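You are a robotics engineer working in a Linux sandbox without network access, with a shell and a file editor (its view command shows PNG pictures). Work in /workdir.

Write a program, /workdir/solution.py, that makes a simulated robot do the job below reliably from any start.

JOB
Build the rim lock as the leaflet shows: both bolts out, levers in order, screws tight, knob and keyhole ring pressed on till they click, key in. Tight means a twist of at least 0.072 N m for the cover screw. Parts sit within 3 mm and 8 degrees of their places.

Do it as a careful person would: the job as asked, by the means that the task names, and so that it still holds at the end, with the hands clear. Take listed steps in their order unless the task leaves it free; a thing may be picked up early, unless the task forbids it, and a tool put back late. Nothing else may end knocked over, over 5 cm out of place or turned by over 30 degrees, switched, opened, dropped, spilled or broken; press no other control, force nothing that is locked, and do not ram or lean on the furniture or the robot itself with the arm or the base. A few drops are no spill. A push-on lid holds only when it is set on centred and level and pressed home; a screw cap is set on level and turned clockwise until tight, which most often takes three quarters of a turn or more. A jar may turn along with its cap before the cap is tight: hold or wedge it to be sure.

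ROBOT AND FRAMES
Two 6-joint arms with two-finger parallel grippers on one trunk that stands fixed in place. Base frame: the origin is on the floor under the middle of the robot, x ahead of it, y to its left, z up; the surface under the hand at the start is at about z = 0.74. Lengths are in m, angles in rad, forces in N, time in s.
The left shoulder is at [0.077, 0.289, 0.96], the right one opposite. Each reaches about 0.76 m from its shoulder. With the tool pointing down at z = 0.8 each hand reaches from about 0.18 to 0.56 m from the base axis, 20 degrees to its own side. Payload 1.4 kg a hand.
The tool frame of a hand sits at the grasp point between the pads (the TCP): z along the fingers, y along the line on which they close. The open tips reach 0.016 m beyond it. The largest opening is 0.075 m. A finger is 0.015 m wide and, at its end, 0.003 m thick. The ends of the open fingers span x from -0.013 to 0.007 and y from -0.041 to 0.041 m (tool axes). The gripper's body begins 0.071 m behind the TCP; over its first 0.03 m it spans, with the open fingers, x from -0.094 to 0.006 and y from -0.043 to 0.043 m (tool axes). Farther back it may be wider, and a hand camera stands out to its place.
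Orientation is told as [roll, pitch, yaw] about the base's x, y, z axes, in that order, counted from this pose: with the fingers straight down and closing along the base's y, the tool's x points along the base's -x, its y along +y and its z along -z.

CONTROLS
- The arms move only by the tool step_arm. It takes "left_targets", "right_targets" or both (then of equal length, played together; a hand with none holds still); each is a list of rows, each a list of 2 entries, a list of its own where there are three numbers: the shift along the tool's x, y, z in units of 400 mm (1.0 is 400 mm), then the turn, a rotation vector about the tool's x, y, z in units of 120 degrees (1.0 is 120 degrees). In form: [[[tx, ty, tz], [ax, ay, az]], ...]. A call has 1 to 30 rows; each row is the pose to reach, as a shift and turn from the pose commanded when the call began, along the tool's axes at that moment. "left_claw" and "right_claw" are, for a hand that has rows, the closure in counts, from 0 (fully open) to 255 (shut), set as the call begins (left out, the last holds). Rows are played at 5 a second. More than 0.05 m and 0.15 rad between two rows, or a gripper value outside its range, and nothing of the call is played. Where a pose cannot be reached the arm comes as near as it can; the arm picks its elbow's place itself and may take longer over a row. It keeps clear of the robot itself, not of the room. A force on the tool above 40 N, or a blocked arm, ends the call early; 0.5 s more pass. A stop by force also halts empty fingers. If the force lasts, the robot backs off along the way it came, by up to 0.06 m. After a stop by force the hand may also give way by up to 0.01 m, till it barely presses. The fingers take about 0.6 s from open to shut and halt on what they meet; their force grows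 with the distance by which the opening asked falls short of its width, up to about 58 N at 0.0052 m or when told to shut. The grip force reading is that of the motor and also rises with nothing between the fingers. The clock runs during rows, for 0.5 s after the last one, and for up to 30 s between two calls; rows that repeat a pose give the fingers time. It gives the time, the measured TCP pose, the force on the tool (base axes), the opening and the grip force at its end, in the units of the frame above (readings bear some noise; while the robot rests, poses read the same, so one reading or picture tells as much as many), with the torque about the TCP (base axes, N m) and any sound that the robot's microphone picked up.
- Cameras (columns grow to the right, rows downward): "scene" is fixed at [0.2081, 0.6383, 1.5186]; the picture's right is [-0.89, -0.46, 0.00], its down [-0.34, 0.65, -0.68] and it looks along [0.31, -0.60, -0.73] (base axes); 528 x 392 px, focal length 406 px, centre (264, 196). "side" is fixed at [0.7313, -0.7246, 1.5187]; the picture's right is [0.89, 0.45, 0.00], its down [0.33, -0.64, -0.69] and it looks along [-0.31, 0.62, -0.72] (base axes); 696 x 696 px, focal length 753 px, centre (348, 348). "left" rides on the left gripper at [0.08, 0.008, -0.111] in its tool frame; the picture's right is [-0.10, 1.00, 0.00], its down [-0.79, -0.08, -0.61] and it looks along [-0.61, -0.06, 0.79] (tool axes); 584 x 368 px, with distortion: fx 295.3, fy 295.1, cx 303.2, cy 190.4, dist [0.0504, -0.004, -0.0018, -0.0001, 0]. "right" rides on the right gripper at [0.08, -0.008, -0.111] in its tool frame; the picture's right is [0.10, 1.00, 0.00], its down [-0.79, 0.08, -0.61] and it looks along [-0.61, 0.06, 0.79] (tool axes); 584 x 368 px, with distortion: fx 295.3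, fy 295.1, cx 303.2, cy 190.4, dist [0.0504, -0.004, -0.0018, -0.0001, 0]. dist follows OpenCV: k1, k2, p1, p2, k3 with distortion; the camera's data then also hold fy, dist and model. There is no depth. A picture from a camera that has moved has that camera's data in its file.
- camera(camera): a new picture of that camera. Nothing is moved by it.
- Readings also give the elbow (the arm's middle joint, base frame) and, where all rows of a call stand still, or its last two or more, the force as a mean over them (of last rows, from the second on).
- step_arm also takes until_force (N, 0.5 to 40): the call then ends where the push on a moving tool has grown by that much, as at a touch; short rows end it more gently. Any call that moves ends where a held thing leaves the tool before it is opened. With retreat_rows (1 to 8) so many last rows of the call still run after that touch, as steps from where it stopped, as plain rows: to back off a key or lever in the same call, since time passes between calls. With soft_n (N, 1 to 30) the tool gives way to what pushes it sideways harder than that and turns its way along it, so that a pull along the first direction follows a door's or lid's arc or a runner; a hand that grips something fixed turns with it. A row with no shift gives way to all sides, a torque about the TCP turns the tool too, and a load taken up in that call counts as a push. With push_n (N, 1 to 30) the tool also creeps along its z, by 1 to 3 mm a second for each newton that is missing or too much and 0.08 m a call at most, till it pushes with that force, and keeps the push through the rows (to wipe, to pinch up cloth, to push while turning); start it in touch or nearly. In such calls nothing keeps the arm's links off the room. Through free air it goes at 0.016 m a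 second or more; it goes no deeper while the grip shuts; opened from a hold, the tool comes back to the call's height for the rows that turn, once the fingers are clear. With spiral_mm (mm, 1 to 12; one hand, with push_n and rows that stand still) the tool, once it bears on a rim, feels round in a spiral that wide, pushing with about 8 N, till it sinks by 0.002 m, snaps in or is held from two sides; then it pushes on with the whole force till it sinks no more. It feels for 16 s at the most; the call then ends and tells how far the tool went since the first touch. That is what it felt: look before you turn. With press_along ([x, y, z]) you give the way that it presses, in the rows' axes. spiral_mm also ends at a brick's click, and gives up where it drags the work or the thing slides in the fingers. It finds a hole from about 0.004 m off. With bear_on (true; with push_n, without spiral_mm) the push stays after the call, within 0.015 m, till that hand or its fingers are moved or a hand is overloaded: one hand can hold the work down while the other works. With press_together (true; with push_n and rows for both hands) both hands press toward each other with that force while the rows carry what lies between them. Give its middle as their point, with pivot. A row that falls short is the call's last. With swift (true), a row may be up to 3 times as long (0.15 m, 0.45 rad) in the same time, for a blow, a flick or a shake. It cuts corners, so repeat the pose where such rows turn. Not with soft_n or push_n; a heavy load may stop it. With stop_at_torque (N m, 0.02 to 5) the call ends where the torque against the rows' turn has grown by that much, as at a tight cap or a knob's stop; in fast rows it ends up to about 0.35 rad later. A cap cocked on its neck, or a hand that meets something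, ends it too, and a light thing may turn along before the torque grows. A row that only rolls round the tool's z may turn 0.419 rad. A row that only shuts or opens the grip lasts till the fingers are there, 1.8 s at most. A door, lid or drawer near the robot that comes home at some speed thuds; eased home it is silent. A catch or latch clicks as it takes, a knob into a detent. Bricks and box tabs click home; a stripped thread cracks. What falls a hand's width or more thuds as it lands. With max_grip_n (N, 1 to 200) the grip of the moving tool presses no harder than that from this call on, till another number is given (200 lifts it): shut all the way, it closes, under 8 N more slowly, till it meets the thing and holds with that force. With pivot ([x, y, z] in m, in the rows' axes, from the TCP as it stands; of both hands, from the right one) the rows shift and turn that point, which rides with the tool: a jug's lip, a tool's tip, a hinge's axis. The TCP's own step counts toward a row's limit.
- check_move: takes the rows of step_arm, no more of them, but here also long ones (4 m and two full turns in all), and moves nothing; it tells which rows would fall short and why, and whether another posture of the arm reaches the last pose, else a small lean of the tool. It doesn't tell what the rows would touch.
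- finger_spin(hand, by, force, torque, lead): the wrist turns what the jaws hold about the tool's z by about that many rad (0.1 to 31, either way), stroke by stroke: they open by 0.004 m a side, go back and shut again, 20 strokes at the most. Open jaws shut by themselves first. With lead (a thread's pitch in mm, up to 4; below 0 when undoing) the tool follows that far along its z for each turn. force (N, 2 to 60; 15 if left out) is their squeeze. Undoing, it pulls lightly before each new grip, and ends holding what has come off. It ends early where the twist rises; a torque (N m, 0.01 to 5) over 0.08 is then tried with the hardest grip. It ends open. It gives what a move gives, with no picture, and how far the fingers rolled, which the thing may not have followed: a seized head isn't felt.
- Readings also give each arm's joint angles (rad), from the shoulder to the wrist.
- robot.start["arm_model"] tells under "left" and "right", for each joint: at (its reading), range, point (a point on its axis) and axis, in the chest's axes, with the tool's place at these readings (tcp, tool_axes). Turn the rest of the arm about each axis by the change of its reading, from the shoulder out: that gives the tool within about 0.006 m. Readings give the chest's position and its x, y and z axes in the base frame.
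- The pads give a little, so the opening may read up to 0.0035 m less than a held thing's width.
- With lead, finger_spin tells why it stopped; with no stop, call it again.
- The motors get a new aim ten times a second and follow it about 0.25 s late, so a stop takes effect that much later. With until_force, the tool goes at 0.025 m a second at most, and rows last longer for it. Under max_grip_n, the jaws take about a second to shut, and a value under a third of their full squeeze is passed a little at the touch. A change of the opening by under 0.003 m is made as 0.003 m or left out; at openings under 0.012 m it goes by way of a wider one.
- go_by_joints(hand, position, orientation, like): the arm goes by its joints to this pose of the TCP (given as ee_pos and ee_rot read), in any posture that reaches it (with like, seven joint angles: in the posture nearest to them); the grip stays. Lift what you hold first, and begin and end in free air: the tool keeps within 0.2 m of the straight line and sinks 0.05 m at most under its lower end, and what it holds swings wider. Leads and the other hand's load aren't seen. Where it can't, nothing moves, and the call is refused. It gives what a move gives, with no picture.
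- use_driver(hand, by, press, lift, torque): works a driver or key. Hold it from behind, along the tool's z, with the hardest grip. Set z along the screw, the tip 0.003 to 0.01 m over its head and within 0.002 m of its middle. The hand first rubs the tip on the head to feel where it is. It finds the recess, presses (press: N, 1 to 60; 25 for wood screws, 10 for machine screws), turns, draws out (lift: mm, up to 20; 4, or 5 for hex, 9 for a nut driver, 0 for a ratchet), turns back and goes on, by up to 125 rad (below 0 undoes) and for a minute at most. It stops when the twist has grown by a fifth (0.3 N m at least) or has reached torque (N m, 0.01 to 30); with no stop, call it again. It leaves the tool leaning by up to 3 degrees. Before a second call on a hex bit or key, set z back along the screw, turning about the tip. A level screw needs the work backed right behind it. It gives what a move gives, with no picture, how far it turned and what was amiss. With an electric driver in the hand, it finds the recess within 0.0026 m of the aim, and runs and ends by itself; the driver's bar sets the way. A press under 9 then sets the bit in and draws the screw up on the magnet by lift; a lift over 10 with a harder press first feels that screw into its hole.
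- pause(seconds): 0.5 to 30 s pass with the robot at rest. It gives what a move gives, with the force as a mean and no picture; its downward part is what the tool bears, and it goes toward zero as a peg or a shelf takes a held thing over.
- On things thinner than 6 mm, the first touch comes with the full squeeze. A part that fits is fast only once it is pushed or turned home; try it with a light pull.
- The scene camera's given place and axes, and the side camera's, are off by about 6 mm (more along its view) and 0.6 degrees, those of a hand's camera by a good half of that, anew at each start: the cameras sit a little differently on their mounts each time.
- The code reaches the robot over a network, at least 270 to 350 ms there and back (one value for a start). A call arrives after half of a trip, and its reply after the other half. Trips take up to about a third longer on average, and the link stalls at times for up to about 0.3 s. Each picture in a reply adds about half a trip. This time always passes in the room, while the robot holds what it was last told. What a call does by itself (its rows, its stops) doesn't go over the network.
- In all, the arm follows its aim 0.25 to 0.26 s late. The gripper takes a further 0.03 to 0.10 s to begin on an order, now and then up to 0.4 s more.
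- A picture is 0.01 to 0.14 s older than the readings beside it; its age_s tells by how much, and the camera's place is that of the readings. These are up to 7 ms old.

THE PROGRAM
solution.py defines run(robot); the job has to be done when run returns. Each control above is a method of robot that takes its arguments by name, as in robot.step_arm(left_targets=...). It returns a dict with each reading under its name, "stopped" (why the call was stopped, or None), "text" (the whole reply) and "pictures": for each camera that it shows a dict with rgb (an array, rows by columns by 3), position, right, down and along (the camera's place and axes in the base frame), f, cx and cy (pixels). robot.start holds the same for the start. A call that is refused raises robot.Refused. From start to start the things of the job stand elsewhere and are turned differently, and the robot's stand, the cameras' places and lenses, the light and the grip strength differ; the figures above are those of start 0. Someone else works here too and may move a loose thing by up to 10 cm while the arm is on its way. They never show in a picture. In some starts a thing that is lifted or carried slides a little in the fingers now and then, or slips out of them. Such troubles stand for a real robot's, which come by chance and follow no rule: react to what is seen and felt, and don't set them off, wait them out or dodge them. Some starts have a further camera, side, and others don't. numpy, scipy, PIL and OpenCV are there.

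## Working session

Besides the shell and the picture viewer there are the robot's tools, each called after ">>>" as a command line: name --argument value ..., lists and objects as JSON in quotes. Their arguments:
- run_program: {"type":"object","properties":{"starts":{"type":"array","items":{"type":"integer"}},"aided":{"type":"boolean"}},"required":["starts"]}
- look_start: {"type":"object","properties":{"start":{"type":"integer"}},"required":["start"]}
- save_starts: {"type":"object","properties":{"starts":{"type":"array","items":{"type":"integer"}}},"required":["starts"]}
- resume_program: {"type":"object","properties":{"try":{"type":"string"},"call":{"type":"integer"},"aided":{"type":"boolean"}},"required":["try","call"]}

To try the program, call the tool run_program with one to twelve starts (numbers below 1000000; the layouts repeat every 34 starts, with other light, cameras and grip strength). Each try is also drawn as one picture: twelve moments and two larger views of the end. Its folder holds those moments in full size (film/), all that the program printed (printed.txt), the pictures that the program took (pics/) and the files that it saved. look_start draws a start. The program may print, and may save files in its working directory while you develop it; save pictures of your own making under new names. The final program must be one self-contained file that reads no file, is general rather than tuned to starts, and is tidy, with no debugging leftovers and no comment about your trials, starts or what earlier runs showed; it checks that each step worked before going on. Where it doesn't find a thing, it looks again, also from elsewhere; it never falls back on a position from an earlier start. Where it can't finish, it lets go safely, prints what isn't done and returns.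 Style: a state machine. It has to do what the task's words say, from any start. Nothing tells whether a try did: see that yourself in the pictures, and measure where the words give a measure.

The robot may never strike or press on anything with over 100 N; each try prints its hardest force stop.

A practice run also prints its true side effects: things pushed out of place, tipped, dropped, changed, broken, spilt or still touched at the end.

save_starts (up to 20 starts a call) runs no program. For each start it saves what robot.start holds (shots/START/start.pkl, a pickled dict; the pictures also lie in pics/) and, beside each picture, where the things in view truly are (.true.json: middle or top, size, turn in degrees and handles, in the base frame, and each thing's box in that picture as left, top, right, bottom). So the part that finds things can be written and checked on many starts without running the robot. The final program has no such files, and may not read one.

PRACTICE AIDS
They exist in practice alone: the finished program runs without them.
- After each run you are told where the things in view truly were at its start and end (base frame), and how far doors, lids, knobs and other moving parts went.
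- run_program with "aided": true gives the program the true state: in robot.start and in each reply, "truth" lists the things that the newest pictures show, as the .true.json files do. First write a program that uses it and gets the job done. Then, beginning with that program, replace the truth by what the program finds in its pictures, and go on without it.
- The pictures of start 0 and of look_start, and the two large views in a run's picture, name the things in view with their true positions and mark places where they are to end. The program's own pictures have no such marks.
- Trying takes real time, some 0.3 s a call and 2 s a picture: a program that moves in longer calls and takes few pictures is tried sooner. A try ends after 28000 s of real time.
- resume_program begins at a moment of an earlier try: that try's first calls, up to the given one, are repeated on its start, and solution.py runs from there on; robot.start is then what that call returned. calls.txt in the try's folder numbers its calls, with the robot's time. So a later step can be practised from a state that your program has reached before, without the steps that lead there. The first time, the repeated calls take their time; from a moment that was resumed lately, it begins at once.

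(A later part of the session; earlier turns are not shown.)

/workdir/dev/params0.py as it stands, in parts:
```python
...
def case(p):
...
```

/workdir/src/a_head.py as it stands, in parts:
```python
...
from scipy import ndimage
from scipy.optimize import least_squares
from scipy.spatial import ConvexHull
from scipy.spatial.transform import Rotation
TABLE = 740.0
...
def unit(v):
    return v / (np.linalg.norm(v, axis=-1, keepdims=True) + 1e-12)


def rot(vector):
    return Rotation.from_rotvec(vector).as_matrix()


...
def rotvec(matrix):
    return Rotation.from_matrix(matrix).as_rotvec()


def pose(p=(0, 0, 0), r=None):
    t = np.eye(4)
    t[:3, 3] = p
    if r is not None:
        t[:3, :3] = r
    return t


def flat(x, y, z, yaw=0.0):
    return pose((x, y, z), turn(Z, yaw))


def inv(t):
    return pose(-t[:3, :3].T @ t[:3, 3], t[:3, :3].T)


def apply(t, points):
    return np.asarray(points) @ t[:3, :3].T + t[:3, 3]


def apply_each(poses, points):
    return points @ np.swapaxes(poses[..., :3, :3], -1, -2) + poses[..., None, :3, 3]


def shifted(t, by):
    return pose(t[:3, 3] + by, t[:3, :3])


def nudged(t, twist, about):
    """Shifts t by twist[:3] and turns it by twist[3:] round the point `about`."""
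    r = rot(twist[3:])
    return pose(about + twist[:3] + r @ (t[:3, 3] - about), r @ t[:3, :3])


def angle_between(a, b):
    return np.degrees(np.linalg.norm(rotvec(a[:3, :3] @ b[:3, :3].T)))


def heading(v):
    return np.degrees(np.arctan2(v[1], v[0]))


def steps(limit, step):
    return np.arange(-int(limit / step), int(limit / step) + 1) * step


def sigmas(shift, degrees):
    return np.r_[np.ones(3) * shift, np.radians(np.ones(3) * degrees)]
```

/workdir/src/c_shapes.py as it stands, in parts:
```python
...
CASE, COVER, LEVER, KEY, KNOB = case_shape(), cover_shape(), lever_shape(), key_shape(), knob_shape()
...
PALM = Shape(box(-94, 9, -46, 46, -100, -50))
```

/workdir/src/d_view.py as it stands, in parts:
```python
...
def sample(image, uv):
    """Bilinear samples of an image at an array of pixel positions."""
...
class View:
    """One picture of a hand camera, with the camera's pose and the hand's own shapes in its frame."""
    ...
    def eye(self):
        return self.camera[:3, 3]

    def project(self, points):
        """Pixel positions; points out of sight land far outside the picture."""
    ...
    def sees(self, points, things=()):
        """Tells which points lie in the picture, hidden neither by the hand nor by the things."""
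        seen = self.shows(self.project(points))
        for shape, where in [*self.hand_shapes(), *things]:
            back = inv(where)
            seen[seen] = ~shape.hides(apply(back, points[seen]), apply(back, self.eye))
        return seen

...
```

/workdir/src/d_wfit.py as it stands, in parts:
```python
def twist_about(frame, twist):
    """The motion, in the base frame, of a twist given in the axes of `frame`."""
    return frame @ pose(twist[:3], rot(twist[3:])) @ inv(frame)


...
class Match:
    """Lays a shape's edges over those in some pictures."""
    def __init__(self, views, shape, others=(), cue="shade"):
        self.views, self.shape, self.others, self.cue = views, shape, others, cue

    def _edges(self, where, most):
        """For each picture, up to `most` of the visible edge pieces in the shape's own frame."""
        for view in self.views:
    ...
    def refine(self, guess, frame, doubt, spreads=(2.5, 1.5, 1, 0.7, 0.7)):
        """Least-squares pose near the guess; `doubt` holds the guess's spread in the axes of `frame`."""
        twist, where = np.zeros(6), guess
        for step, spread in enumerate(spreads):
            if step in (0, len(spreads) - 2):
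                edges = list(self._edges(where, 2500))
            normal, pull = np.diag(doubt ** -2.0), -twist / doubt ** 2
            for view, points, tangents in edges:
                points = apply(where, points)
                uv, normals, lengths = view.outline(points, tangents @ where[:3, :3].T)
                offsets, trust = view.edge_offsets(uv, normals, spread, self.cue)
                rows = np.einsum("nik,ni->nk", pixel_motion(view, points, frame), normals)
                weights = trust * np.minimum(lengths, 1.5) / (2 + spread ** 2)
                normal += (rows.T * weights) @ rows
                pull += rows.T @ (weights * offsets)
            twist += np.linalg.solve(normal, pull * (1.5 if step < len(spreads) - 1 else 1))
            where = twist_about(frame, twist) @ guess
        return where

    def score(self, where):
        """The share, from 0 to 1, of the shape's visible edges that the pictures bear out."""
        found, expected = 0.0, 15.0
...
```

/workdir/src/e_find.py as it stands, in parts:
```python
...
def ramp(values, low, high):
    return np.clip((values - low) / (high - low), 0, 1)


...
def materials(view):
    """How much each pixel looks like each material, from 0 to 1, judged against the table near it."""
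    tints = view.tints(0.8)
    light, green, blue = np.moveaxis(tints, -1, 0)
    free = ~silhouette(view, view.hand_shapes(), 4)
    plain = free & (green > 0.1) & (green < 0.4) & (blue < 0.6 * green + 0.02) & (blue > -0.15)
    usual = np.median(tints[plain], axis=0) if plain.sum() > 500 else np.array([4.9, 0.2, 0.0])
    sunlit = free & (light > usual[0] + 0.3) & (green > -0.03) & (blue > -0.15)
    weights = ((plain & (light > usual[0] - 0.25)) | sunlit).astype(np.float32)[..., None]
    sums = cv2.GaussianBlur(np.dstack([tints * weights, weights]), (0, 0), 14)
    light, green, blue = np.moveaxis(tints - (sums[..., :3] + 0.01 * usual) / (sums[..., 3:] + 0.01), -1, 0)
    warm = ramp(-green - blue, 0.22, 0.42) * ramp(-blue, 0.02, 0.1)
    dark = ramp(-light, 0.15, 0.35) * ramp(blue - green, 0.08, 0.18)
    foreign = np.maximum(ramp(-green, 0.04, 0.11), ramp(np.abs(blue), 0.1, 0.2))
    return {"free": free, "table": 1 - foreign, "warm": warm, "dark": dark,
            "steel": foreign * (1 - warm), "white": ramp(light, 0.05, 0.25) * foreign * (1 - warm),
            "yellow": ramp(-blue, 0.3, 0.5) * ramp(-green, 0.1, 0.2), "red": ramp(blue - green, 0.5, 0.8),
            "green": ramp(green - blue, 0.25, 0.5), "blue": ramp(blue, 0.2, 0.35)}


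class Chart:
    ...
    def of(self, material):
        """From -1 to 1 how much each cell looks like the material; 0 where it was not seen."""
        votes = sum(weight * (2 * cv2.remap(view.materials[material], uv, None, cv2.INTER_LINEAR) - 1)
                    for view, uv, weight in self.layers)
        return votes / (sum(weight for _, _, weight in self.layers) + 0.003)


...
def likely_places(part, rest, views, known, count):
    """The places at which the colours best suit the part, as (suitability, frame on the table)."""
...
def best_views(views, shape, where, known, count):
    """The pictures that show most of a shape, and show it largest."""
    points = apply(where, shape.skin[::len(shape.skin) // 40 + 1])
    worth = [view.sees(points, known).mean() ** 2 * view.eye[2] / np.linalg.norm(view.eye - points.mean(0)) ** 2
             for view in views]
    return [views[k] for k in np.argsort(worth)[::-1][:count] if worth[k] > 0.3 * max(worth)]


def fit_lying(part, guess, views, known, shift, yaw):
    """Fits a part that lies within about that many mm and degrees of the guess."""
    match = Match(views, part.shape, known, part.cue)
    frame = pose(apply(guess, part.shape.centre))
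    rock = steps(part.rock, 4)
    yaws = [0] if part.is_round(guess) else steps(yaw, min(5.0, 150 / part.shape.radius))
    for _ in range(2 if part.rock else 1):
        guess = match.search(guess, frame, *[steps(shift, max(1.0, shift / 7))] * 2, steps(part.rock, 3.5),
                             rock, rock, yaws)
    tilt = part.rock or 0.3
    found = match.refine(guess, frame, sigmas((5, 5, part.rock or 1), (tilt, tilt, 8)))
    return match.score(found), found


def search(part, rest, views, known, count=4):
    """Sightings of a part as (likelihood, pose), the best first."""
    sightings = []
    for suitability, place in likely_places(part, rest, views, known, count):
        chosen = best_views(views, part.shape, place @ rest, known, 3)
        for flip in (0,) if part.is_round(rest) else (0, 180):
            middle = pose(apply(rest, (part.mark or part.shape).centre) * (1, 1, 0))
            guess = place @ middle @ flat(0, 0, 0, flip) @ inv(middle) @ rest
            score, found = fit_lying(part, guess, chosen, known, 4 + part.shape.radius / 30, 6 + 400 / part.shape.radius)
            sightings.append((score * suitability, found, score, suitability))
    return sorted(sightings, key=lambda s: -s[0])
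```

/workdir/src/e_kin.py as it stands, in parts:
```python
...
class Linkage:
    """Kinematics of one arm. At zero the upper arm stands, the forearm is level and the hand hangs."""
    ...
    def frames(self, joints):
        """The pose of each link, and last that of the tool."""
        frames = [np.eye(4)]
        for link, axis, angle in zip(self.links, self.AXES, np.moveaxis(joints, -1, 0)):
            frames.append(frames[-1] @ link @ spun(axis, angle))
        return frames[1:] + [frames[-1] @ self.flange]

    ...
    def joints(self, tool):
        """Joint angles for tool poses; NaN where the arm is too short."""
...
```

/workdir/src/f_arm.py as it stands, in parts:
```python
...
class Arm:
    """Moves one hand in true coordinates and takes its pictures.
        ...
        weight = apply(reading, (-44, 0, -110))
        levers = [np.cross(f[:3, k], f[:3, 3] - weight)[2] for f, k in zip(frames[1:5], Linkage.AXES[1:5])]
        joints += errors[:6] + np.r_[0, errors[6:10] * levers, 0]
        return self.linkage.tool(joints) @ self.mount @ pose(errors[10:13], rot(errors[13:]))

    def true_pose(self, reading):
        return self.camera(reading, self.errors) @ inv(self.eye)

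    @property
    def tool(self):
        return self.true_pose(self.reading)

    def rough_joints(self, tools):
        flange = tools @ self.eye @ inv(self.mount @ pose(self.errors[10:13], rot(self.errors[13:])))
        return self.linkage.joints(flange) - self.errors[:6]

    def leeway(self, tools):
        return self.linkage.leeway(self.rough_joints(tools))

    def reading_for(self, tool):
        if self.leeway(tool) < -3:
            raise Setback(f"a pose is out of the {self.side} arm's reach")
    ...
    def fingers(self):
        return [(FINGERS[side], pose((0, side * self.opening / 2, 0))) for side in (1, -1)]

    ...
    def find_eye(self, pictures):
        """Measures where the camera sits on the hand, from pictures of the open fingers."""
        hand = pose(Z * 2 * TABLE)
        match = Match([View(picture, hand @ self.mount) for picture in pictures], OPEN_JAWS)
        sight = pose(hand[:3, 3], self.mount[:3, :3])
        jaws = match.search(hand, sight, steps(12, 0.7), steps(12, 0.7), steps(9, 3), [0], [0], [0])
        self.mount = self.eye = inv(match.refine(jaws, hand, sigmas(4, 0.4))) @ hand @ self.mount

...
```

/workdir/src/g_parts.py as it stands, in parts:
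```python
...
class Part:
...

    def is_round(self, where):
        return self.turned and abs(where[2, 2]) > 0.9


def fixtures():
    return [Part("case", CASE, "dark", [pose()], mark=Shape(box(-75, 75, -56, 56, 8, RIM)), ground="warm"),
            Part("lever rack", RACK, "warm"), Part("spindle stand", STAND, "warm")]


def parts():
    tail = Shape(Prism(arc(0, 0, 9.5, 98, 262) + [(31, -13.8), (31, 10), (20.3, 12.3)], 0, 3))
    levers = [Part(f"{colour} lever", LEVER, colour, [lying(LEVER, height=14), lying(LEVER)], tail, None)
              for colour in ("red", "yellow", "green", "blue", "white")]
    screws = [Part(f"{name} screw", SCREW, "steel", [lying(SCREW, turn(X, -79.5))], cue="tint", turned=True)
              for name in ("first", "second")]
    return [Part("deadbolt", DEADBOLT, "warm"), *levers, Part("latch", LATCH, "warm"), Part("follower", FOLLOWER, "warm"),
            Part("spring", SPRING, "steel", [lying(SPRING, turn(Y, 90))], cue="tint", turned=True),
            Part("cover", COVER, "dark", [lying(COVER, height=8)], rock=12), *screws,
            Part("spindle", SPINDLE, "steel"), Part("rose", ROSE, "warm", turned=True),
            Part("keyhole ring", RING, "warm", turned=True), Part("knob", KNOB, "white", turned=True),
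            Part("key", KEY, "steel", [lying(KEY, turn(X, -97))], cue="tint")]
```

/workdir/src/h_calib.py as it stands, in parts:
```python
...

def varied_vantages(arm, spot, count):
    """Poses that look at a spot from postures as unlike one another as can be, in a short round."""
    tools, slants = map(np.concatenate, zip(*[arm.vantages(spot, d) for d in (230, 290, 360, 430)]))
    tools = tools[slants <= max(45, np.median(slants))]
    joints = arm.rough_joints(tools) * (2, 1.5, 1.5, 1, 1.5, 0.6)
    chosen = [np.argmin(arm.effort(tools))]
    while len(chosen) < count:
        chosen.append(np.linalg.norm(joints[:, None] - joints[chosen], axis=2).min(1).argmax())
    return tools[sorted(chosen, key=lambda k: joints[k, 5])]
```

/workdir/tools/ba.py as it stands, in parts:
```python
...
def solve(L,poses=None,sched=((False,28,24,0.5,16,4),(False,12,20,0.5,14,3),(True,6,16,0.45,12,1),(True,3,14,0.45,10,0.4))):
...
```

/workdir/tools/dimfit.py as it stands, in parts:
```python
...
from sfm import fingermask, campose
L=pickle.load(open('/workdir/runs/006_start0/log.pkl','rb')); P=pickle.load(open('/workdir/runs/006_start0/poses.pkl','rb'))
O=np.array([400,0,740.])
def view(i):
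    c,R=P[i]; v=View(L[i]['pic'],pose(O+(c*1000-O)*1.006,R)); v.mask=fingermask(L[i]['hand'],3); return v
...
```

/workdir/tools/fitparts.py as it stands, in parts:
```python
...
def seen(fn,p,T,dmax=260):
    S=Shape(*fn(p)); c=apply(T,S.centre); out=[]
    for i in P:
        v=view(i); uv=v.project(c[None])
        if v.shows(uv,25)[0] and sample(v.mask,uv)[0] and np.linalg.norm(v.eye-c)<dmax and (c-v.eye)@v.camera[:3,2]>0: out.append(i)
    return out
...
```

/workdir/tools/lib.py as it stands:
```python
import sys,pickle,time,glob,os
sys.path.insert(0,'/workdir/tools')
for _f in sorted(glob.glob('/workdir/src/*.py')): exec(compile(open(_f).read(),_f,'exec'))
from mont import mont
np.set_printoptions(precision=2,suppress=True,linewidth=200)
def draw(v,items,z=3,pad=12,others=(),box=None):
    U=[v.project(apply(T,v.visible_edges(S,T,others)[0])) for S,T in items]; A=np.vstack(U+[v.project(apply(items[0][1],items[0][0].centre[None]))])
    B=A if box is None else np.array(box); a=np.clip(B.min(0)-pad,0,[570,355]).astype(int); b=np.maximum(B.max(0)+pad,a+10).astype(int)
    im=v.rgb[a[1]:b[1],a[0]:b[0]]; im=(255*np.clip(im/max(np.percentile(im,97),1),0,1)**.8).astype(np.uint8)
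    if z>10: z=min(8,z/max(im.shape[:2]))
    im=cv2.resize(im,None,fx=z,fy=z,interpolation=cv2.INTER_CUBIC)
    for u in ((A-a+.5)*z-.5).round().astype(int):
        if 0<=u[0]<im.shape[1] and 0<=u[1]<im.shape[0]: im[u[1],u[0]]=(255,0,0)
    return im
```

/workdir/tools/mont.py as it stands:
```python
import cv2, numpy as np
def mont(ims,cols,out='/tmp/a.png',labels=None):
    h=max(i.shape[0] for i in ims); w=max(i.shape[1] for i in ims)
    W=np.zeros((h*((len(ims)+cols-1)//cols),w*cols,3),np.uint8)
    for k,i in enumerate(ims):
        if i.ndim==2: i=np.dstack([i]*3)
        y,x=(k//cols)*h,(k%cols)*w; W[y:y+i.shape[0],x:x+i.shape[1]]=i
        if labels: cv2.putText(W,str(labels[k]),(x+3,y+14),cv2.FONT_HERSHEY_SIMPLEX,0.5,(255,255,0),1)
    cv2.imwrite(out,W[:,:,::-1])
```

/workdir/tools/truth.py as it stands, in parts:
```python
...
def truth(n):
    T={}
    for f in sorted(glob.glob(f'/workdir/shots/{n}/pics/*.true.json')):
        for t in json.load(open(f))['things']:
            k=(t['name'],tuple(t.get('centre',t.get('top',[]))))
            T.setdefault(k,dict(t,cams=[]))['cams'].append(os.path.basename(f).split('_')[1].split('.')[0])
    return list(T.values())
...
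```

View /tmp/a.png

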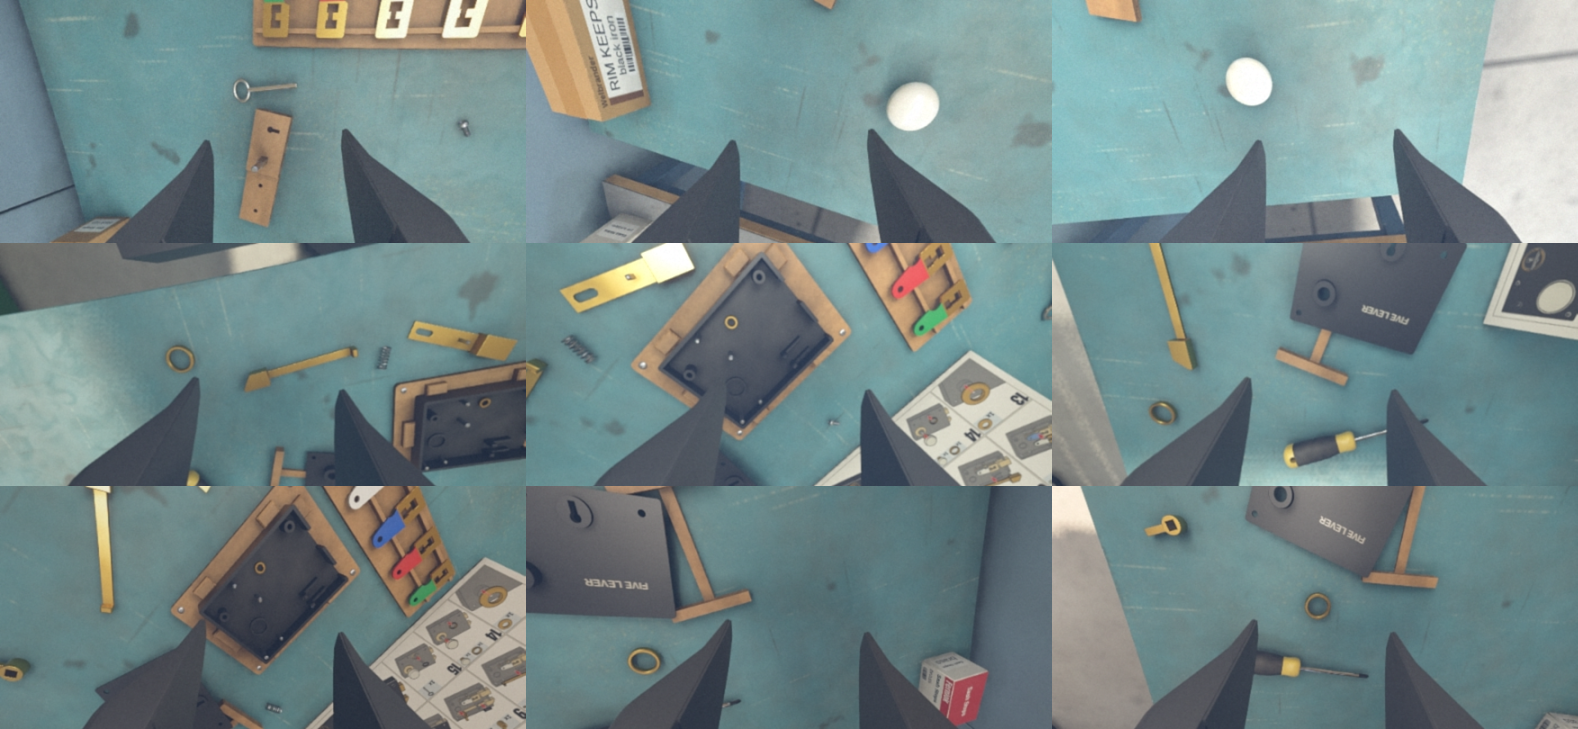

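```bash
cd /workdir && python - <<'E'
s=open('/workdir/src/a_head.py').read()
s=s.replace("from scipy.optimize import least_squares\n","")
s=s.replace('''def angle_between(''','''def twist_between(a, b, point):
    """The shift of a point of a thing, and its turn, as it goes from pose a to pose b."""
    return np.r_[apply(b, point) - apply(a, point), rotvec(b[:3, :3] @ a[:3, :3].T)]


def angle_between(''')
open('/workdir/src/a_head.py','w').write(s)

s=open('/workdir/src/d_wfit.py').read()
s=s.replace('''others, cue

''','''others, cue
        self.covariance = None

''',1)
s=s.replace('''            where = twist_about(frame, twist) @ guess
        return where
''','''            where = twist_about(frame, twist) @ guess
        axes = np.kron(np.eye(2), frame[:3, :3])
        self.covariance = axes @ np.linalg.inv(normal) @ axes.T
        return where
''')
open('/workdir/src/d_wfit.py','w').write(s)

s=open('/workdir/src/e_find.py').read()
s=s.replace('''    sunlit = free & (light > usual[0] + 0.3) & (green > -0.03) & (blue > -0.15)
''','''    bright = (light > usual[0] + 0.3) & (green > -0.03) & (blue > -0.15)
    broad = cv2.morphologyEx((bright | ~free).astype(np.uint8), cv2.MORPH_OPEN, np.ones((61, 61), np.uint8)) > 0
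    sunlit = free & bright & (broad | (green > 0.06))
''')
s=s.replace("dark = ramp(-light, 0.15, 0.35) * ramp(blue - green, 0.08, 0.18)","dark = ramp(-light, -0.3, -0.1) * ramp(blue - green, 0.1, 0.2) * (1 - warm)")
s=s.replace('''"white": ramp(light, 0.05, 0.25) * foreign * (1 - warm),''','''"white": ramp(light, 0.05, 0.25) * foreign * ramp(blue, -0.22, -0.12),''')
s=s.replace('''        """From -1 to 1 how much each cell looks like the material; 0 where it was not seen."""''','''        """From -1 to 1 how much each cell looks like the material; slightly below 0 where it was not seen."""''')
s=s.replace("return votes / (sum","return (votes - 0.0006) / (sum")
i=s.index("def fit_lying")
s=s[:i]+'''def fit_lying(part, guess, views, known, shift, yaw):
    """Fits a part that lies within about that many mm and degrees of the guess."""
    match = Match(views, part.shape, known, part.cue)
    frame = pose(apply(guess, part.shape.centre))
    stride = max(1.0, shift / 6)
    yaws = [0] if part.is_round(guess) else steps(yaw, min(5.0, 150 * stride / part.shape.radius))
    guess = match.search(guess, frame, steps(shift, stride), steps(shift, stride), [0], [0], [0], yaws)
    if part.rock:
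        for scale in (1, 0.5):
            rock = steps(part.rock * scale, 4 * scale)
            guess = match.search(guess, frame, *[steps(6 * scale, 3 * scale)] * 2, rock, rock, rock, steps(2, 2) * scale)
    found = match.refine(guess, frame, part.looseness + sigmas((0, 0, 0.8), 0))
    return match.score(found), found


def colour_match(part, where, views, known):
    """From 0 to 1, how much of the part shows its colour."""
    points = (part.mark or part.shape).skin
    points = apply(where, points[::len(points) // 150 + 1])
    values = [sample(view.materials[part.colour], view.project(points))[view.sees(points, known)] for view in views]
    return np.concatenate([[0.0], *values]).mean()


def search(part, rest, views, known, count=4):
    """Sightings of a part as (likelihood, pose), the best first."""
    sightings = []
    for suitability, place in likely_places(part, rest, views, known, count):
        chosen = best_views(views, part.shape, place @ rest, known, 3)
        for flip in (0,) if part.is_round(rest) else (0, 180):
            middle = pose(apply(rest, (part.mark or part.shape).centre) * (1, 1, 0))
            guess = place @ middle @ flat(0, 0, 0, flip) @ inv(middle) @ rest
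            score, found = fit_lying(part, guess, chosen, known, 4 + part.shape.radius / 30, 6 + 400 / part.shape.radius)
            sightings.append((score * suitability, found, score, suitability))
    return sorted(sightings, key=lambda s: -s[0])
'''
open('/workdir/src/e_find.py','w').write(s)

s=open('/workdir/src/g_parts.py').read()
s=s.replace('''    def is_round(''','''    @property
    def looseness(self):
        """The spread of its pose, in base axes, about a fair guess of where it lies."""
        return sigmas((5, 5, self.rock or 0.3), (self.rock or 0.2, self.rock or 0.2, 8))

    def is_round(''')
open('/workdir/src/g_parts.py','w').write(s)

s=open('/workdir/src/h_calib.py').read()
i=s.index("def varied_vantages")
s='''

# ---------------------------------------------------------------- calibration against the things on the bench

class Sighting:
    """A thing's pose relative to the camera, as one picture has it."""
    UNMODELLED = sigmas(0.5, 0.4)

    def __init__(self, match, thing, found):
        self.view, self.thing = match.views[0], thing
        self.seen = inv(self.view.camera) @ found
        self.weight = np.linalg.inv(3 * match.covariance + np.diag(self.UNMODELLED ** 2))

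    def miss(self, errors):
        camera = self.view.arm.camera(self.view.reading, errors)
        return twist_between(self.thing.where, camera @ self.seen, self.thing.shape.centre)


def first_sighting(case, view):
    """Sights the case from a camera whose own pose is known only roughly."""
    fits = []
    for _, place in likely_places(case, pose(), [view], [], 1):
        middle = apply(place, CASE.centre)
        along, distance = unit(middle - view.eye), np.linalg.norm(middle - view.eye)
        across = unit(np.cross(along, view.camera[:3, 1]))
        frame = pose(middle, np.c_[across, np.cross(along, across), along])
        for flip in (0, 180):
            match = Match([view], CASE)
            found = match.search(place @ flat(0, 0, 0, flip), frame, steps(10, 2), steps(10, 2),
                                 steps(0.081, 0.02) * distance, steps(4, 4), steps(4, 4), steps(4, 2))
            found = match.refine(match.refine(found, frame, sigmas(15, 4)), frame, sigmas(15, 4))
            fits.append((match.score(found), Sighting(match, case, found)))
    fits.sort(key=lambda fit: -fit[0])
    return fits[0][1] if fits and fits[0][0] > max(0.25, 1.12 * fits[1][0]) else None


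def next_sighting(thing, view, others):
    """Sights a thing whose place is known to some millimetres."""
    if view.sees(apply(thing.where, thing.shape.skin[::len(thing.shape.skin) // 40 + 1]), others).mean() < 0.5:
        return None
    match, frame = Match([view], thing.shape, others, thing.cue), pose(apply(thing.where, thing.shape.centre))
    found = match.search(thing.where, frame, steps(7, 1), steps(7, 1), steps(4, 2), [0], [0], steps(1, 1))
    found = match.refine(found, frame, sigmas(6, 1.5))
    return Sighting(match, thing, found) if match.score(found) > 0.33 else None


def adjust(arms, sightings):
    """Sets the arms' errors and the things' poses so that all sightings agree."""
    things = list(dict.fromkeys(s.thing for s in sightings))
    doubts = [Arm.ERROR_DOUBT] * len(arms) + [thing.looseness * (10, 10, 1, 1, 1, 1) for thing in things]
    doubt = np.concatenate(doubts)
    slots = dict(zip([*arms, *things], np.split(np.arange(len(doubt)), np.cumsum([len(d) for d in doubts]))))
    state = np.concatenate([*[arm.errors for arm in arms], np.zeros(6 * len(things))])
    for thing in things:
        state[slots[thing]] = thing.unrest()
    for tolerance in (1e4, 100, 20, 8, 8):
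        normal, pull = np.diag(doubt ** -2.0), -state / doubt ** 2
        for s in sightings:
            errors, rows = s.view.arm.errors, np.zeros((6, len(doubt)))
            miss = s.miss(errors)
            rows[:, slots[s.thing]] = -np.eye(6)
            for slot, step in zip(slots[s.view.arm], np.diag(Arm.ERROR_DOUBT / 100)):
                rows[:, slot] = (s.miss(errors + step) - miss) / step.sum()
            weight = s.weight / (1 + miss @ s.weight @ miss / tolerance)
            normal += rows.T @ weight @ rows
            pull -= rows.T @ weight @ miss
        step = np.linalg.solve(normal, pull)
        state += step
        for arm in arms:
            arm.errors = state[slots[arm]].copy()
        for thing in things:
            thing.where = nudged(thing.where, step[slots[thing]], apply(thing.where, thing.shape.centre))


'''+s[i:]
s=s.replace('''    for thing in things:
        state[slots[thing]] = thing.unrest()
''','''    for thing in things:
        thing.where = thing.at_rest(thing.where)
''')
open('/workdir/src/h_calib.py','w').write(s)
s=open('/workdir/src/g_parts.py').read()
s=s.replace('''    def is_round(''','''    def at_rest(self, where):
        """The resting pose that is nearest to a fitted one."""
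        if self.rock:
            return where
        rest = min(self.rests, key=lambda r: np.linalg.norm((r[2] - where[2] + (0, 0, 0, TABLE)) * (50, 50, 50, 1)))
        turned = where[:3, :3] @ rest[:3, :3].T
        place = flat(0, 0, TABLE, heading(turned[:2, 0] + turned[1::-1, 1] * (1, -1))) @ rest
        return shifted(place, (apply(where, self.shape.centre) - apply(place, self.shape.centre)) * (1, 1, 0))

    def is_round(''')
open('/workdir/src/g_parts.py','w').write(s)
E
cat > tools/offline.py <<'E'
from lib import *
from truth import truth
class R: pass
NAMES={'deadbolt':'brass deadbolt','latch':'bevelled brass bolt','follower':'brass follower','spring':'latch spring','cover':'black lock cover','first screw':'cover screw','second screw':'cover screw','spindle':'square spindle','rose':'brass knob rose','keyhole ring':'brass keyhole ring','knob':'white china knob','key':'long bit key'}
def true_of(n,part):
    nm=NAMES.get(part.name,part.name.replace(' lever',' lock lever'))
    return [np.array(t['centre'])*1000 for t in truth(n%34) if t['name']==nm]
def load(path):
    S,L=pickle.load(open(path+'/log.pkl','rb')); r=R(); r.start=S
    A={s:Arm(r,s) for s in('right','left')}; V=[]
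    for s,a in A.items(): a.find_eye([l[1] for l in L if l[0]==s][:4])
    for s,p,rd in L:
        v=View(p); v.arm,v.reading,v.shapes=A[s],rd,[*A[s].fingers(),(PALM,pose())]; A[s].place(v); V.append(v)
    return A,V
E
cat > /tmp/t.py <<'E'
import sys; sys.path.insert(0,'/workdir/tools')
from offline import *
for n in map(int,sys.argv[1:]):
    A,V=load(f'runs/012_start{n}'); arms=list(A.values())
    print('start',n); t=time.time()
    P={p.name:p for p in fixtures()+parts()}; case=P['case']
    S=[s for v in V if (s:=first_sighting(case,v))]
    case.where=S[0].view.camera@S[0].seen; adjust(arms,S)
    for v in V: v.arm.place(v)
    print(len(S),'case %.0fs'%(time.time()-t))
    known=[(CASE,case.where)]; found=[case]
    def go(order):
      for nm in order:
        p=P[nm]; t=time.time(); s=search(p,p.rests[0],V,known,6 if p.cue=='tint' else 2)
        if not s: print('  ',nm,'none'); continue
        p.where=s[0][1]; c=apply(p.where,p.shape.centre)
        oth=[x for x in s if np.linalg.norm(apply(x[1],p.shape.centre)-c)>15]; fl=[x for x in s[1:] if np.linalg.norm(apply(x[1],p.shape.centre)-c)<=15]
        p.txt='score %.2f suit %.2f'%s[0][2:]+('| flip %.2f'%fl[0][2] if fl else '')+('| next %.2f %.2f'%oth[0][2:] if oth else '')+' %.0fs'%(time.time()-t)
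        known.append((p.shape,p.where)); found.append(p)
    go([k for k in P if 'lever' in k and k!='lever rack']+['lever rack','cover','spindle stand','deadbolt','latch','rose','knob','follower','keyhole ring'])
    for it in range(2):
        t=time.time()
        S=[s for p in found for v in V if (s:=next_sighting(p,v,[(q.shape,q.where) for q in found if q is not p]))]; t1=time.time()-t
        adjust(arms,S)
        for v in V: v.arm.place(v)
        M=np.array([s.miss(s.view.arm.errors) for s in S]); print(len(S),'%.0f %.0fs'%(t1,time.time()-t),'median miss',np.median(np.abs(M),0)/sigmas(1,1),'chi',np.percentile([m@s.weight@m for m,s in zip(M,S)],[50,90]))
    known=[(q.shape,q.where) for q in found]
    go(['key','spring','first screw','second screw'])
    for p in found[1:]:
        c=apply(p.where,p.shape.centre); T=true_of(n,p)
        print('   %-14s'%p.name,(min((c-x for x in T),key=np.linalg.norm) if T else c).round(1),p.txt)
E
export OMP_NUM_THREADS=1 OPENBLAS_NUM_THREADS=1; timeout 500 python /tmp/t.py 0 12 > /tmp/o1 2>&1 & timeout 500 python /tmp/t.py 15 22 > /tmp/o2 2>&1; wait; cat /tmp/o1 /tmp/o2
```

```text
start 0
16 case 34s
133 6 9s median miss [0.82 0.92 1.84 0.33 0.35 0.26] chi [2.32 8.14]
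132 6 10s median miss [0.95 0.86 2.4  0.34 0.32 0.3 ] chi [2.47 7.88]
   red lever      [-2.3 -1.6  0.4] score 0.54 suit 0.63| flip 0.46| next 0.18 0.63 1s
   yellow lever   [-2.4 -1.4  0.8] score 0.42 suit 0.74| flip 0.43| next 0.20 0.74 1s
   green lever    [-2.6 -2.1  0.2] score 0.44 suit 0.74| flip 0.39| next 0.17 0.74 1s
   blue lever     [-3.  -1.5  0.5] score 0.46 suit 0.70| flip 0.46| next 0.14 0.70 1s
   white lever    [-2.5 -2.1  0.7] score 0.46 suit 0.80| flip 0.42| next 0.18 0.80 1s
   lever rack     [436.9  41.  747. ] score 0.59 suit 0.72| flip 0.30| next 0.11 0.31 3s
   cover          [-3.8 -3.3 -1.6] score 0.52 suit 0.77| flip 0.35| next 0.37 0.34 6s
   spindle stand  [656.5 188.8 748.7] score 0.43 suit 0.76| flip 0.27| next 0.21 0.36 2s
   deadbolt       [-4.5 -1.6 -0.3] score 0.66 suit 0.70| flip 0.31| next 0.26 0.53 2s
   latch          [-3.5 -1.9  0.2] score 0.69 suit 0.72| flip 0.38| next 0.23 0.32 2s
   rose           [-3.6 -4.5 -0. ] score 0.70 suit 0.82 1s
   knob           [-0.9 -1.5  0.2] score 0.35 suit 0.94 1s
   follower       [-3.4 -3.1  0.4] score 0.64 suit 0.52| flip 0.22| next 0.28 0.35 1s
   keyhole ring   [ 319.  -361.2  744.9] score 0.61 suit 0.69 1s
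   key            [-2.  -4.3  2.7] score 0.41 suit 0.66| flip 0.19 1s
   spring         [-3.2 -1.9  0.2] score 0.29 suit 0.59| flip 0.29| next 0.26 0.35 1s
   first screw    [-4.5 -2.5  0.7] score 0.22 suit 0.55| flip 0.16| next 0.19 0.41 1s
   second screw   [-1.3 -3.   1.7] score 0.19 suit 0.41| flip 0.13| next 0.17 0.46 1s
start 12
13 case 34s
161 7 11s median miss [0.93 0.81 1.68 0.31 0.26 0.27] chi [1.84 6.23]
162 7 11s median miss [1.18 0.95 1.74 0.36 0.27 0.25] chi [1.89 6.84]
   red lever      [-5.6  1.4  0.2] score 0.55 suit 0.86| flip 0.55| next 0.17 0.86 1s
   yellow lever   [-5.2  0.3  0.7] score 0.52 suit 0.72| flip 0.50| next 0.17 0.72 1s
   green lever    [-5.9  1.   0. ] score 0.48 suit 0.80| flip 0.48| next 0.15 0.79 1s
   blue lever     [-5.5  0.7  0.5] score 0.62 suit 0.65| flip 0.65| next 0.18 0.65 1s
   white lever    [-5.1  0.9  0.6] score 0.46 suit 0.76| flip 0.46| next 0.16 0.76 1s
   lever rack     [514.5 -19.  747. ] score 0.51 suit 0.76| flip 0.17 2s
   cover          [-3.9  0.2 -0.7] score 0.44 suit 0.62| flip 0.30 4s
   spindle stand  [651.1 170.4 748.9] score 0.60 suit 0.80| flip 0.33| next 0.18 0.34 2s
   deadbolt       [-4.9 -1.   0.8] score 0.57 suit 0.75| flip 0.20| next 0.16 0.55 2s
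   latch          [-4.8 -0.8  0.3] score 0.60 suit 0.76| flip 0.28| next 0.39 0.45 2s
   rose           [-4.9  0.8 -0.6] score 0.70 suit 0.80 1s
   knob           [-6.8  3.7  0.2] score 0.36 suit 0.91 1s
   follower       [-3.4 -0.4  0.1] score 0.58 suit 0.67| flip 0.19| next 0.29 0.40 1s
   keyhole ring   [ 411.4 -209.5  744.7] score 0.64 suit 0.69 1s
   key            [-7.8  2.1  0.3] score 0.48 suit 0.62| flip 0.17| next 0.20 0.31 1s
   spring         [-4.1  0.8 -0.4] score 0.32 suit 0.53| flip 0.32| next 0.23 0.43 1s
   first screw    [-6.5  1.6 -0.3] score 0.28 suit 0.57| flip 0.23| next 0.25 0.62 1s
   second screw   [-6.   0.4  0.3] score 0.25 suit 0.62| flip 0.20| next 0.10 0.54 1s
start 15
18 case 35s
134 6 10s median miss [1.1  1.09 2.   0.32 0.36 0.21] chi [ 3.12 13.23]
134 6 10s median miss [0.87 1.15 1.8  0.35 0.3  0.27] chi [ 3.28 13.86]
   red lever      [-8.8 -4.6  0.3] score 0.43 suit 0.69| flip 0.37| next 0.17 0.69 1s
   yellow lever   [-8.5 -3.9  0.9] score 0.62 suit 0.66| flip 0.60| next 0.23 0.66 1s
   green lever    [-9.1 -5.6  0.1] score 0.33 suit 0.70| flip 0.32| next 0.17 0.70 1s
   blue lever     [-8.7 -4.1  0.4] score 0.43 suit 0.74| flip 0.43| next 0.15 0.74 1s
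   white lever    [-8.4 -3.7  0.7] score 0.58 suit 0.79| flip 0.58| next 0.23 0.75 1s
   lever rack     [423.5  70.9 746.7] score 0.27 suit 0.68| next 0.27 0.68 2s
   cover          [-11.   -4.5  -2.9] score 0.48 suit 0.87| flip 0.30 4s
   spindle stand  [519.4 276.  749. ] score 0.60 suit 0.77| flip 0.45 2s
   deadbolt       [-9.6 -3.1  0.8] score 0.57 suit 0.61| flip 0.28| next 0.23 0.53 1s
   latch          [-10.8  -1.6   0.1] score 0.63 suit 0.75| flip 0.43| next 0.35 0.45 2s
   rose           [-6.8 -3.8  0.1] score 0.46 suit 0.77 1s
   knob           [-7.8 -6.7  0.1] score 0.51 suit 0.77 1s
   follower       [-9.1 -2.6  0.3] score 0.70 suit 0.63| flip 0.29| next 0.27 0.46 1s
   keyhole ring   [ 245.9 -463.2  744.7] score 0.57 suit 0.71 1s
   key            [-12.   -5.9   0.8] score 0.49 suit 0.64| flip 0.27| next 0.34 0.47 2s
   spring         [ 227.6 -258.6   -0.2] score 0.25 suit 0.56| flip 0.25| next 0.22 0.59 1s
   first screw    [-12.2  -4.3  -0.7] score 0.32 suit 0.68| flip 0.23| next 0.27 0.68 1s
   second screw   [   1.2 -355.3    1.8] score 0.27 suit 0.68| flip 0.27| next 0.27 0.57 1s
start 22
17 case 37s
137 6 9s median miss [0.95 1.06 2.42 0.48 0.47 0.26] chi [ 3.83 13.58]
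136 6 9s median miss [0.96 1.09 2.52 0.43 0.37 0.3 ] chi [ 3.68 12.69]
   red lever      [-5.3 15.6  0.1] score 0.42 suit 0.81| flip 0.43| next 0.16 0.81 1s
   yellow lever   [-4.7 11.9  0.7] score 0.71 suit 0.70| flip 0.71| next 0.20 0.70 1s
   green lever    [-6.1 17.   0. ] score 0.38 suit 0.74| flip 0.38| next 0.18 0.74 1s
   blue lever     [-4.7 13.8  0.1] score 0.56 suit 0.71| flip 0.46| next 0.21 0.75 1s
   white lever    [-4.7 12.3  0.5] score 0.46 suit 0.79| flip 0.44| next 0.16 0.79 1s
   lever rack     [514.6 126.4 746.7] score 0.50 suit 0.63| flip 0.18 2s
   cover          [ 6.3 13.  -0.7] score 0.42 suit 0.68| flip 0.29| next 0.17 0.33 5s
   spindle stand  [553.9 355.2 749. ] score 0.65 suit 0.81| flip 0.53 2s
   deadbolt       [-2.6  9.5  1.1] score 0.68 suit 0.65| flip 0.29| next 0.21 0.49 1s
   latch          [1.4 8.2 0.4] score 0.58 suit 0.68| flip 0.35| next 0.36 0.51 2s
   rose           [-17.9   9.6  -0.2] score 0.61 suit 0.52| next 0.28 0.33 1s
   knob           [-15.6  16.9   0.1] score 0.61 suit 0.90 1s
   follower       [6.8 7.9 0.2] score 0.63 suit 0.60| flip 0.18| next 0.31 0.52 1s
   keyhole ring   [ 478.4 -366.1  744.8] score 0.61 suit 0.81 1s
   key            [-8.2  7.4  3.4] score 0.49 suit 0.54| flip 0.19| next 0.35 0.45 1s
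   spring         [ 3.1 15.3 -1.4] score 0.34 suit 0.74| flip 0.34| next 0.28 0.56 1s
   first screw    [  53.4 -668.2    1.7] score 0.31 suit 0.61| flip 0.26| next 0.28 0.57 1s
   second screw   [  36.7 -667.     2.4] score 0.29 suit 0.58| flip 0.22| next 0.28 0.55 1s
```

```bash
cd /workdir && cat > /tmp/t2.py <<'E'
import sys; sys.path.insert(0,'/workdir/tools')
from offline import *
for n in map(int,sys.argv[1:]):
    A,V=load(f'runs/012_start{n}'); arms=list(A.values())
    P={p.name:p for p in fixtures()+parts()}; case=P['case']
    S=[s for v in V if (s:=first_sighting(case,v))]
    case.where=S[0].view.camera@S[0].seen; adjust(arms,S)
    for v in V: v.arm.place(v)
    known=[(CASE,case.where)]; found=[case]
    for nm in [k for k in P if 'lever' in k and k!='lever rack']+['lever rack','cover','spindle stand','deadbolt','latch','rose','knob','follower','keyhole ring']:
        p=P[nm]; s=search(p,p.rests[0],V,known,2); p.where=s[0][1]; known.append((p.shape,p.where)); found.append(p)
    for it in range(2):
        S=[s for p in found for v in V if (s:=next_sighting(p,v,[(q.shape,q.where) for q in found if q is not p]))]
        adjust(arms,S)
        for v in V: v.arm.place(v)
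    pickle.dump(({s:a.errors for s,a in A.items()},{p.name:p.where for p in found},[(V.index(s.view),s.thing.name,s.seen,s.weight) for s in S]),open(f'runs/012_start{n}/ba.pkl','wb'))
E
cat >> tools/offline.py <<'E'
def load_ba(n):
    A,V=load(f'runs/012_start{n}'); E,W,SS=pickle.load(open(f'runs/012_start{n}/ba.pkl','rb'))
    P={p.name:p for p in fixtures()+parts()}
    for s,a in A.items(): a.errors=E[s]
    for v in V: v.arm.place(v); v.materials=materials(v)
    for k,w in W.items(): P[k].where=w
    S=[]
    for i,k,seen,w in SS:
        s=Sighting.__new__(Sighting); s.view,s.thing,s.seen,s.weight=V[i],P[k],seen,w; S.append(s)
    return A,V,P,S
E
cat > /tmp/t.py <<'E'
import sys; sys.path.insert(0,'/workdir/tools')
from offline import *
from collections import defaultdict
D=defaultdict(list)
for n in (0,12,15,22):
    A,V,P,S=load_ba(n); arms=list(A.values())
    for s in S:
        c=apply(s.thing.where,s.thing.shape.centre); m=s.miss(s.view.arm.errors)[:3]; d=np.linalg.norm(c-s.view.eye); ray=unit(c-s.view.eye)
        D[s.thing.name.split()[-1]].append((m@ray/d*100,np.linalg.norm(m-ray*(m@ray))))
    print(n,[ (np.degrees(a.errors[:6]).round(1), (a.errors[6:10]/Arm.ERROR_DOUBT[6:10]).round(1)) for a in arms])
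for k,v in D.items(): v=np.array(v); print(k,len(v),'depth%% median %.2f mad %.2f lateral %.2f'%(np.median(v[:,0]),np.median(abs(v[:,0]-np.median(v[:,0]))),np.median(v[:,1])))
E
export OMP_NUM_THREADS=1 OPENBLAS_NUM_THREADS=1; python /tmp/t2.py 0 12 & python /tmp/t2.py 15 22; wait; python /tmp/t.py
```

```text
0 [(array([ 0.1,  0. , -0.4,  0.1, -0.8,  2.9]), array([ 0.4,  0.4,  0.4, -0.2])), (array([ 0.5, -0.6,  1.4, -1. , -2.1,  1.1]), array([ 0.7, -0.6,  0.8,  0.7]))]
12 [(array([ 0.6, -0.8,  0.4,  0.5, -0.7,  3.7]), array([ 0.5, -0.2,  0.5,  0.1])), (array([ 0.3,  0.4, -1.3,  1.3,  0.1, -0.7]), array([0. , 0.7, 0.5, 0.3]))]
15 [(array([-0.6, -1.3,  0.3,  1.6, -0.1,  0.1]), array([1.1, 0.4, 0.6, 1.4])), (array([-0.2, -1.1,  0.1,  1.4, -0.6,  3.1]), array([ 1. , -0.1,  0.9,  1. ]))]
22 [(array([ 1.4, -1.1,  0.2, -1.7,  0.5, -2. ]), array([ 0.9, -0.2,  0.6,  0.8])), (array([ 2. ,  0.4,  0.6,  0.8, -0.9, -1.7]), array([ 0.5, -0.1,  0.4, -0.5]))]
case 72 depth% median 0.08 mad 0.18 lateral 0.70
lever 200 depth% median 1.21 mad 0.45 lateral 0.79
rack 31 depth% median 0.13 mad 0.39 lateral 0.88
cover 41 depth% median 0.20 mad 0.31 lateral 0.88
stand 15 depth% median 0.67 mad 0.52 lateral 1.30
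deadbolt 55 depth% median 0.32 mad 0.41 lateral 0.85
latch 38 depth% median 0.50 mad 0.39 lateral 0.80
rose 28 depth% median 1.11 mad 0.43 lateral 0.76
knob 12 depth% median 0.40 mad 1.06 lateral 1.25
follower 34 depth% median 0.29 mad 0.40 lateral 0.70
ring 38 depth% median 0.26 mad 0.52 lateral 0.82
```

```bash
cd /workdir && cat > /tmp/t.py <<'E'
import sys; sys.path.insert(0,'/workdir/tools')
from offline import *
from scipy.optimize import least_squares
DATA={}
for n in (0,12,15,22):
    A,V,P,S=load_ba(n)
    S=[s for s in S if s.thing.name not in('spindle stand','knob') and not(n==15 and s.thing.name=='lever rack')]
    things=list(dict.fromkeys(s.thing for s in S))
    DATA[n]=dict(J=np.array([v.arm.linkage.joints(v.reading) for v in V]),side=np.array([v.arm.side=='left' for v in V]).astype(int),
      arms=[A['right'],A['left']],vi=np.array([V.index(s.view) for s in S]),ti=np.array([things.index(s.thing) for s in S]),
      p=np.array([apply(s.seen,s.thing.shape.centre) for s in S]),C=np.array([apply(t.where,t.shape.centre) for t in things]),
      T=np.array([(true_of(n,t)[0] if true_of(n,t) else [np.nan]*3) for t in things]),names=[t.name for t in things],RD=np.array([v.reading for v in V]))
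for d in DATA.values():
    for a in d['arms']: a.robot=None; a.reply=None
pickle.dump({n:{k:(v if k!='arms' else [(a.linkage.__dict__,a.mount) for a in v]) for k,v in d.items()} for n,d in DATA.items()},open('/tmp/D.pkl','wb'))
E
python /tmp/t.py; cat > /tmp/t3.py <<'E'
import sys; sys.path.insert(0,'/workdir/tools')
from lib import *
from scipy.optimize import least_squares
DATA=pickle.load(open('/tmp/D.pkl','rb'))
G=dict(off=np.radians([2.]*6),sag=np.array([5e-5,8e-5,2e-4,2e-4]),mt=sigmas(1.5,.5),f=[.01],k1=[.02],gain=[.02]*6,back=[.005]*6,length=[2.]*4,base=[2,2,2,.005,.005],sin=[.02]*12,asp=[.005])
def fit(d,use,usetruth):
    L=[]; 
    for dd,m in d['arms']: l=Linkage.__new__(Linkage); l.__dict__=dict(dd); L.append((l,m))
    doubt=np.concatenate([G[k] for k in use]); na=len(doubt); nt=len(d['C'])
    def un(x):
        x=x*doubt; o={k:np.zeros(len(G[k])) for k in G}; i=0
        for k in use: o[k]=x[i:i+len(G[k])]; i+=len(G[k])
        return o
    def res(x,raw=False):
        cams=np.zeros((len(d['J']),4,4)); p=d['p'].copy()
        for k,(l,m) in enumerate(L):
            o=un(x[k*na:(k+1)*na]); sel=d['side']==k; J=d['J'][sel]; F=l.frames(J); w=apply_each(F[-1],np.array([[-44.,0,-110]]))[:,0]
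            lev=np.stack([np.cross(f[:,:3,a],f[:,:3,3]-w)[:,2] for f,a in zip(F[1:5],Linkage.AXES[1:5])],1)
            J2=J+o['off']+o['gain']*J+o['back']*np.sign(np.diff(J,axis=0,prepend=J[:1]))+o['sin'][:6]*np.sin(J)+o['sin'][6:]*(np.cos(J)-1); J2[:,1:5]+=o['sag']*lev
            l2=Linkage.__new__(Linkage); l2.__dict__=dict(l.__dict__); a,b,c,e=l.lengths+o['length']
            l2.links=[pose(l.base+o['base'][:3],rot([*o['base'][3:],0])),pose(X*a),pose(Z*b),pose(X*c),pose(-Z*e),pose()]
            cams[sel]=l2.tool(J2)@m@pose(o['mt'][:3],rot(o['mt'][3:]))
            ss=sel[d['vi']]; r2=(p[ss,:2]**2).sum(1)/p[ss,2]**2; p[ss,2]*=1+o['f'][0]+o['k1'][0]*r2; p[ss,0]*=1+o['asp'][0]
        y=x[2*na:].reshape(nt,4); C=d['C']+y[:,:3]
        cam=cams[d['vi']]; q=np.einsum('nji,nj->ni',cam[:,:3,:3],C[d['ti']]-cam[:,:3,3])
        lat=(q[:,:2]/q[:,2:]-p[:,:2]/p[:,2:])*295; dep=(q[:,2]/p[:,2]-1-y[d['ti'],3]*.01)*100
        tr=(C-d['T'])[:,:2]; tr=tr[np.isfinite(tr[:,0])]
        if raw: return lat,dep,tr,[un(x[k*na:(k+1)*na]) for k in(0,1)]
        rob=lambda r:r/(1+r*r/4)**.25
        return np.r_[x[:2*na],rob(lat.ravel()/.4),rob(dep/.6),y[:,2]/np.array([5 if n=='cover' else .5 for n in d['names']]),y[:,3]/.7,tr.ravel()*(1/.5 if usetruth else 1e-3)]
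    r=least_squares(res,np.zeros(2*na+4*nt),max_nfev=25); return r.cost,*res(r.x,True)
base=['off','sag','mt']
for ex in ([],['f'],['k1'],['asp'],['gain'],['back'],['length'],['base'],['sin']):
    out=[]
    for n,d in DATA.items():
        c,lat,dep,tr,o=fit(d,base+ex,True); out.append('%4.0f %.2f %.2f'%(c,np.median(np.linalg.norm(lat,axis=1)),np.sqrt((tr**2).mean()))+(' (%.3f %.3f)'%(o[0][ex[0]][0],o[1][ex[0]][0]) if ex else ''))
    print(ex,' | '.join(out))
E
OMP_NUM_THREADS=1 python /tmp/t3.py
```

```text
[]  293 0.53 0.69 |  391 0.66 0.87 |  575 0.90 0.96 |  567 0.83 0.69
['f']  293 0.52 0.69 (0.000 -0.002) |  378 0.66 0.88 (-0.010 -0.002) |  567 0.90 0.92 (0.009 0.004) |  564 0.87 0.69 (0.005 -0.003)
['k1']  290 0.51 0.68 (0.000 0.004) |  381 0.65 0.86 (-0.007 -0.000) |  570 0.87 0.96 (-0.007 0.001) |  562 0.84 0.70 (0.006 0.004)
['asp']  291 0.51 0.69 (-0.001 -0.002) |  380 0.65 0.84 (0.004 -0.003) |  564 0.86 0.94 (-0.002 -0.006) |  563 0.83 0.71 (-0.003 0.001)
['gain']  253 0.50 0.60 (-0.007 0.001) |  300 0.52 0.53 (-0.007 -0.007) |  465 0.76 0.67 (-0.016 -0.000) |  437 0.80 0.58 (0.008 -0.013)
['back']  218 0.40 0.69 (-0.002 -0.001) |  293 0.48 0.86 (-0.002 -0.002) |  439 0.79 0.91 (-0.004 -0.002) |  482 0.69 0.76 (-0.001 -0.002)
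['length']  275 0.52 0.73 (-0.754 0.969) |  313 0.46 0.92 (0.038 0.601) |  546 0.74 0.87 (4.463 1.075) |  449 0.80 0.60 (-1.160 1.360)
['base']  186 0.46 0.30 (2.004 0.156) |  264 0.50 0.22 (3.417 4.757) |  203 0.53 0.24 (7.738 6.098) |  208 0.40 0.32 (-8.146 5.306)
['sin']  216 0.43 0.51 (-0.007 0.004) |  264 0.44 0.52 (-0.007 -0.001) |  391 0.70 0.60 (-0.013 0.005) |  372 0.67 0.48 (0.019 -0.009)
```

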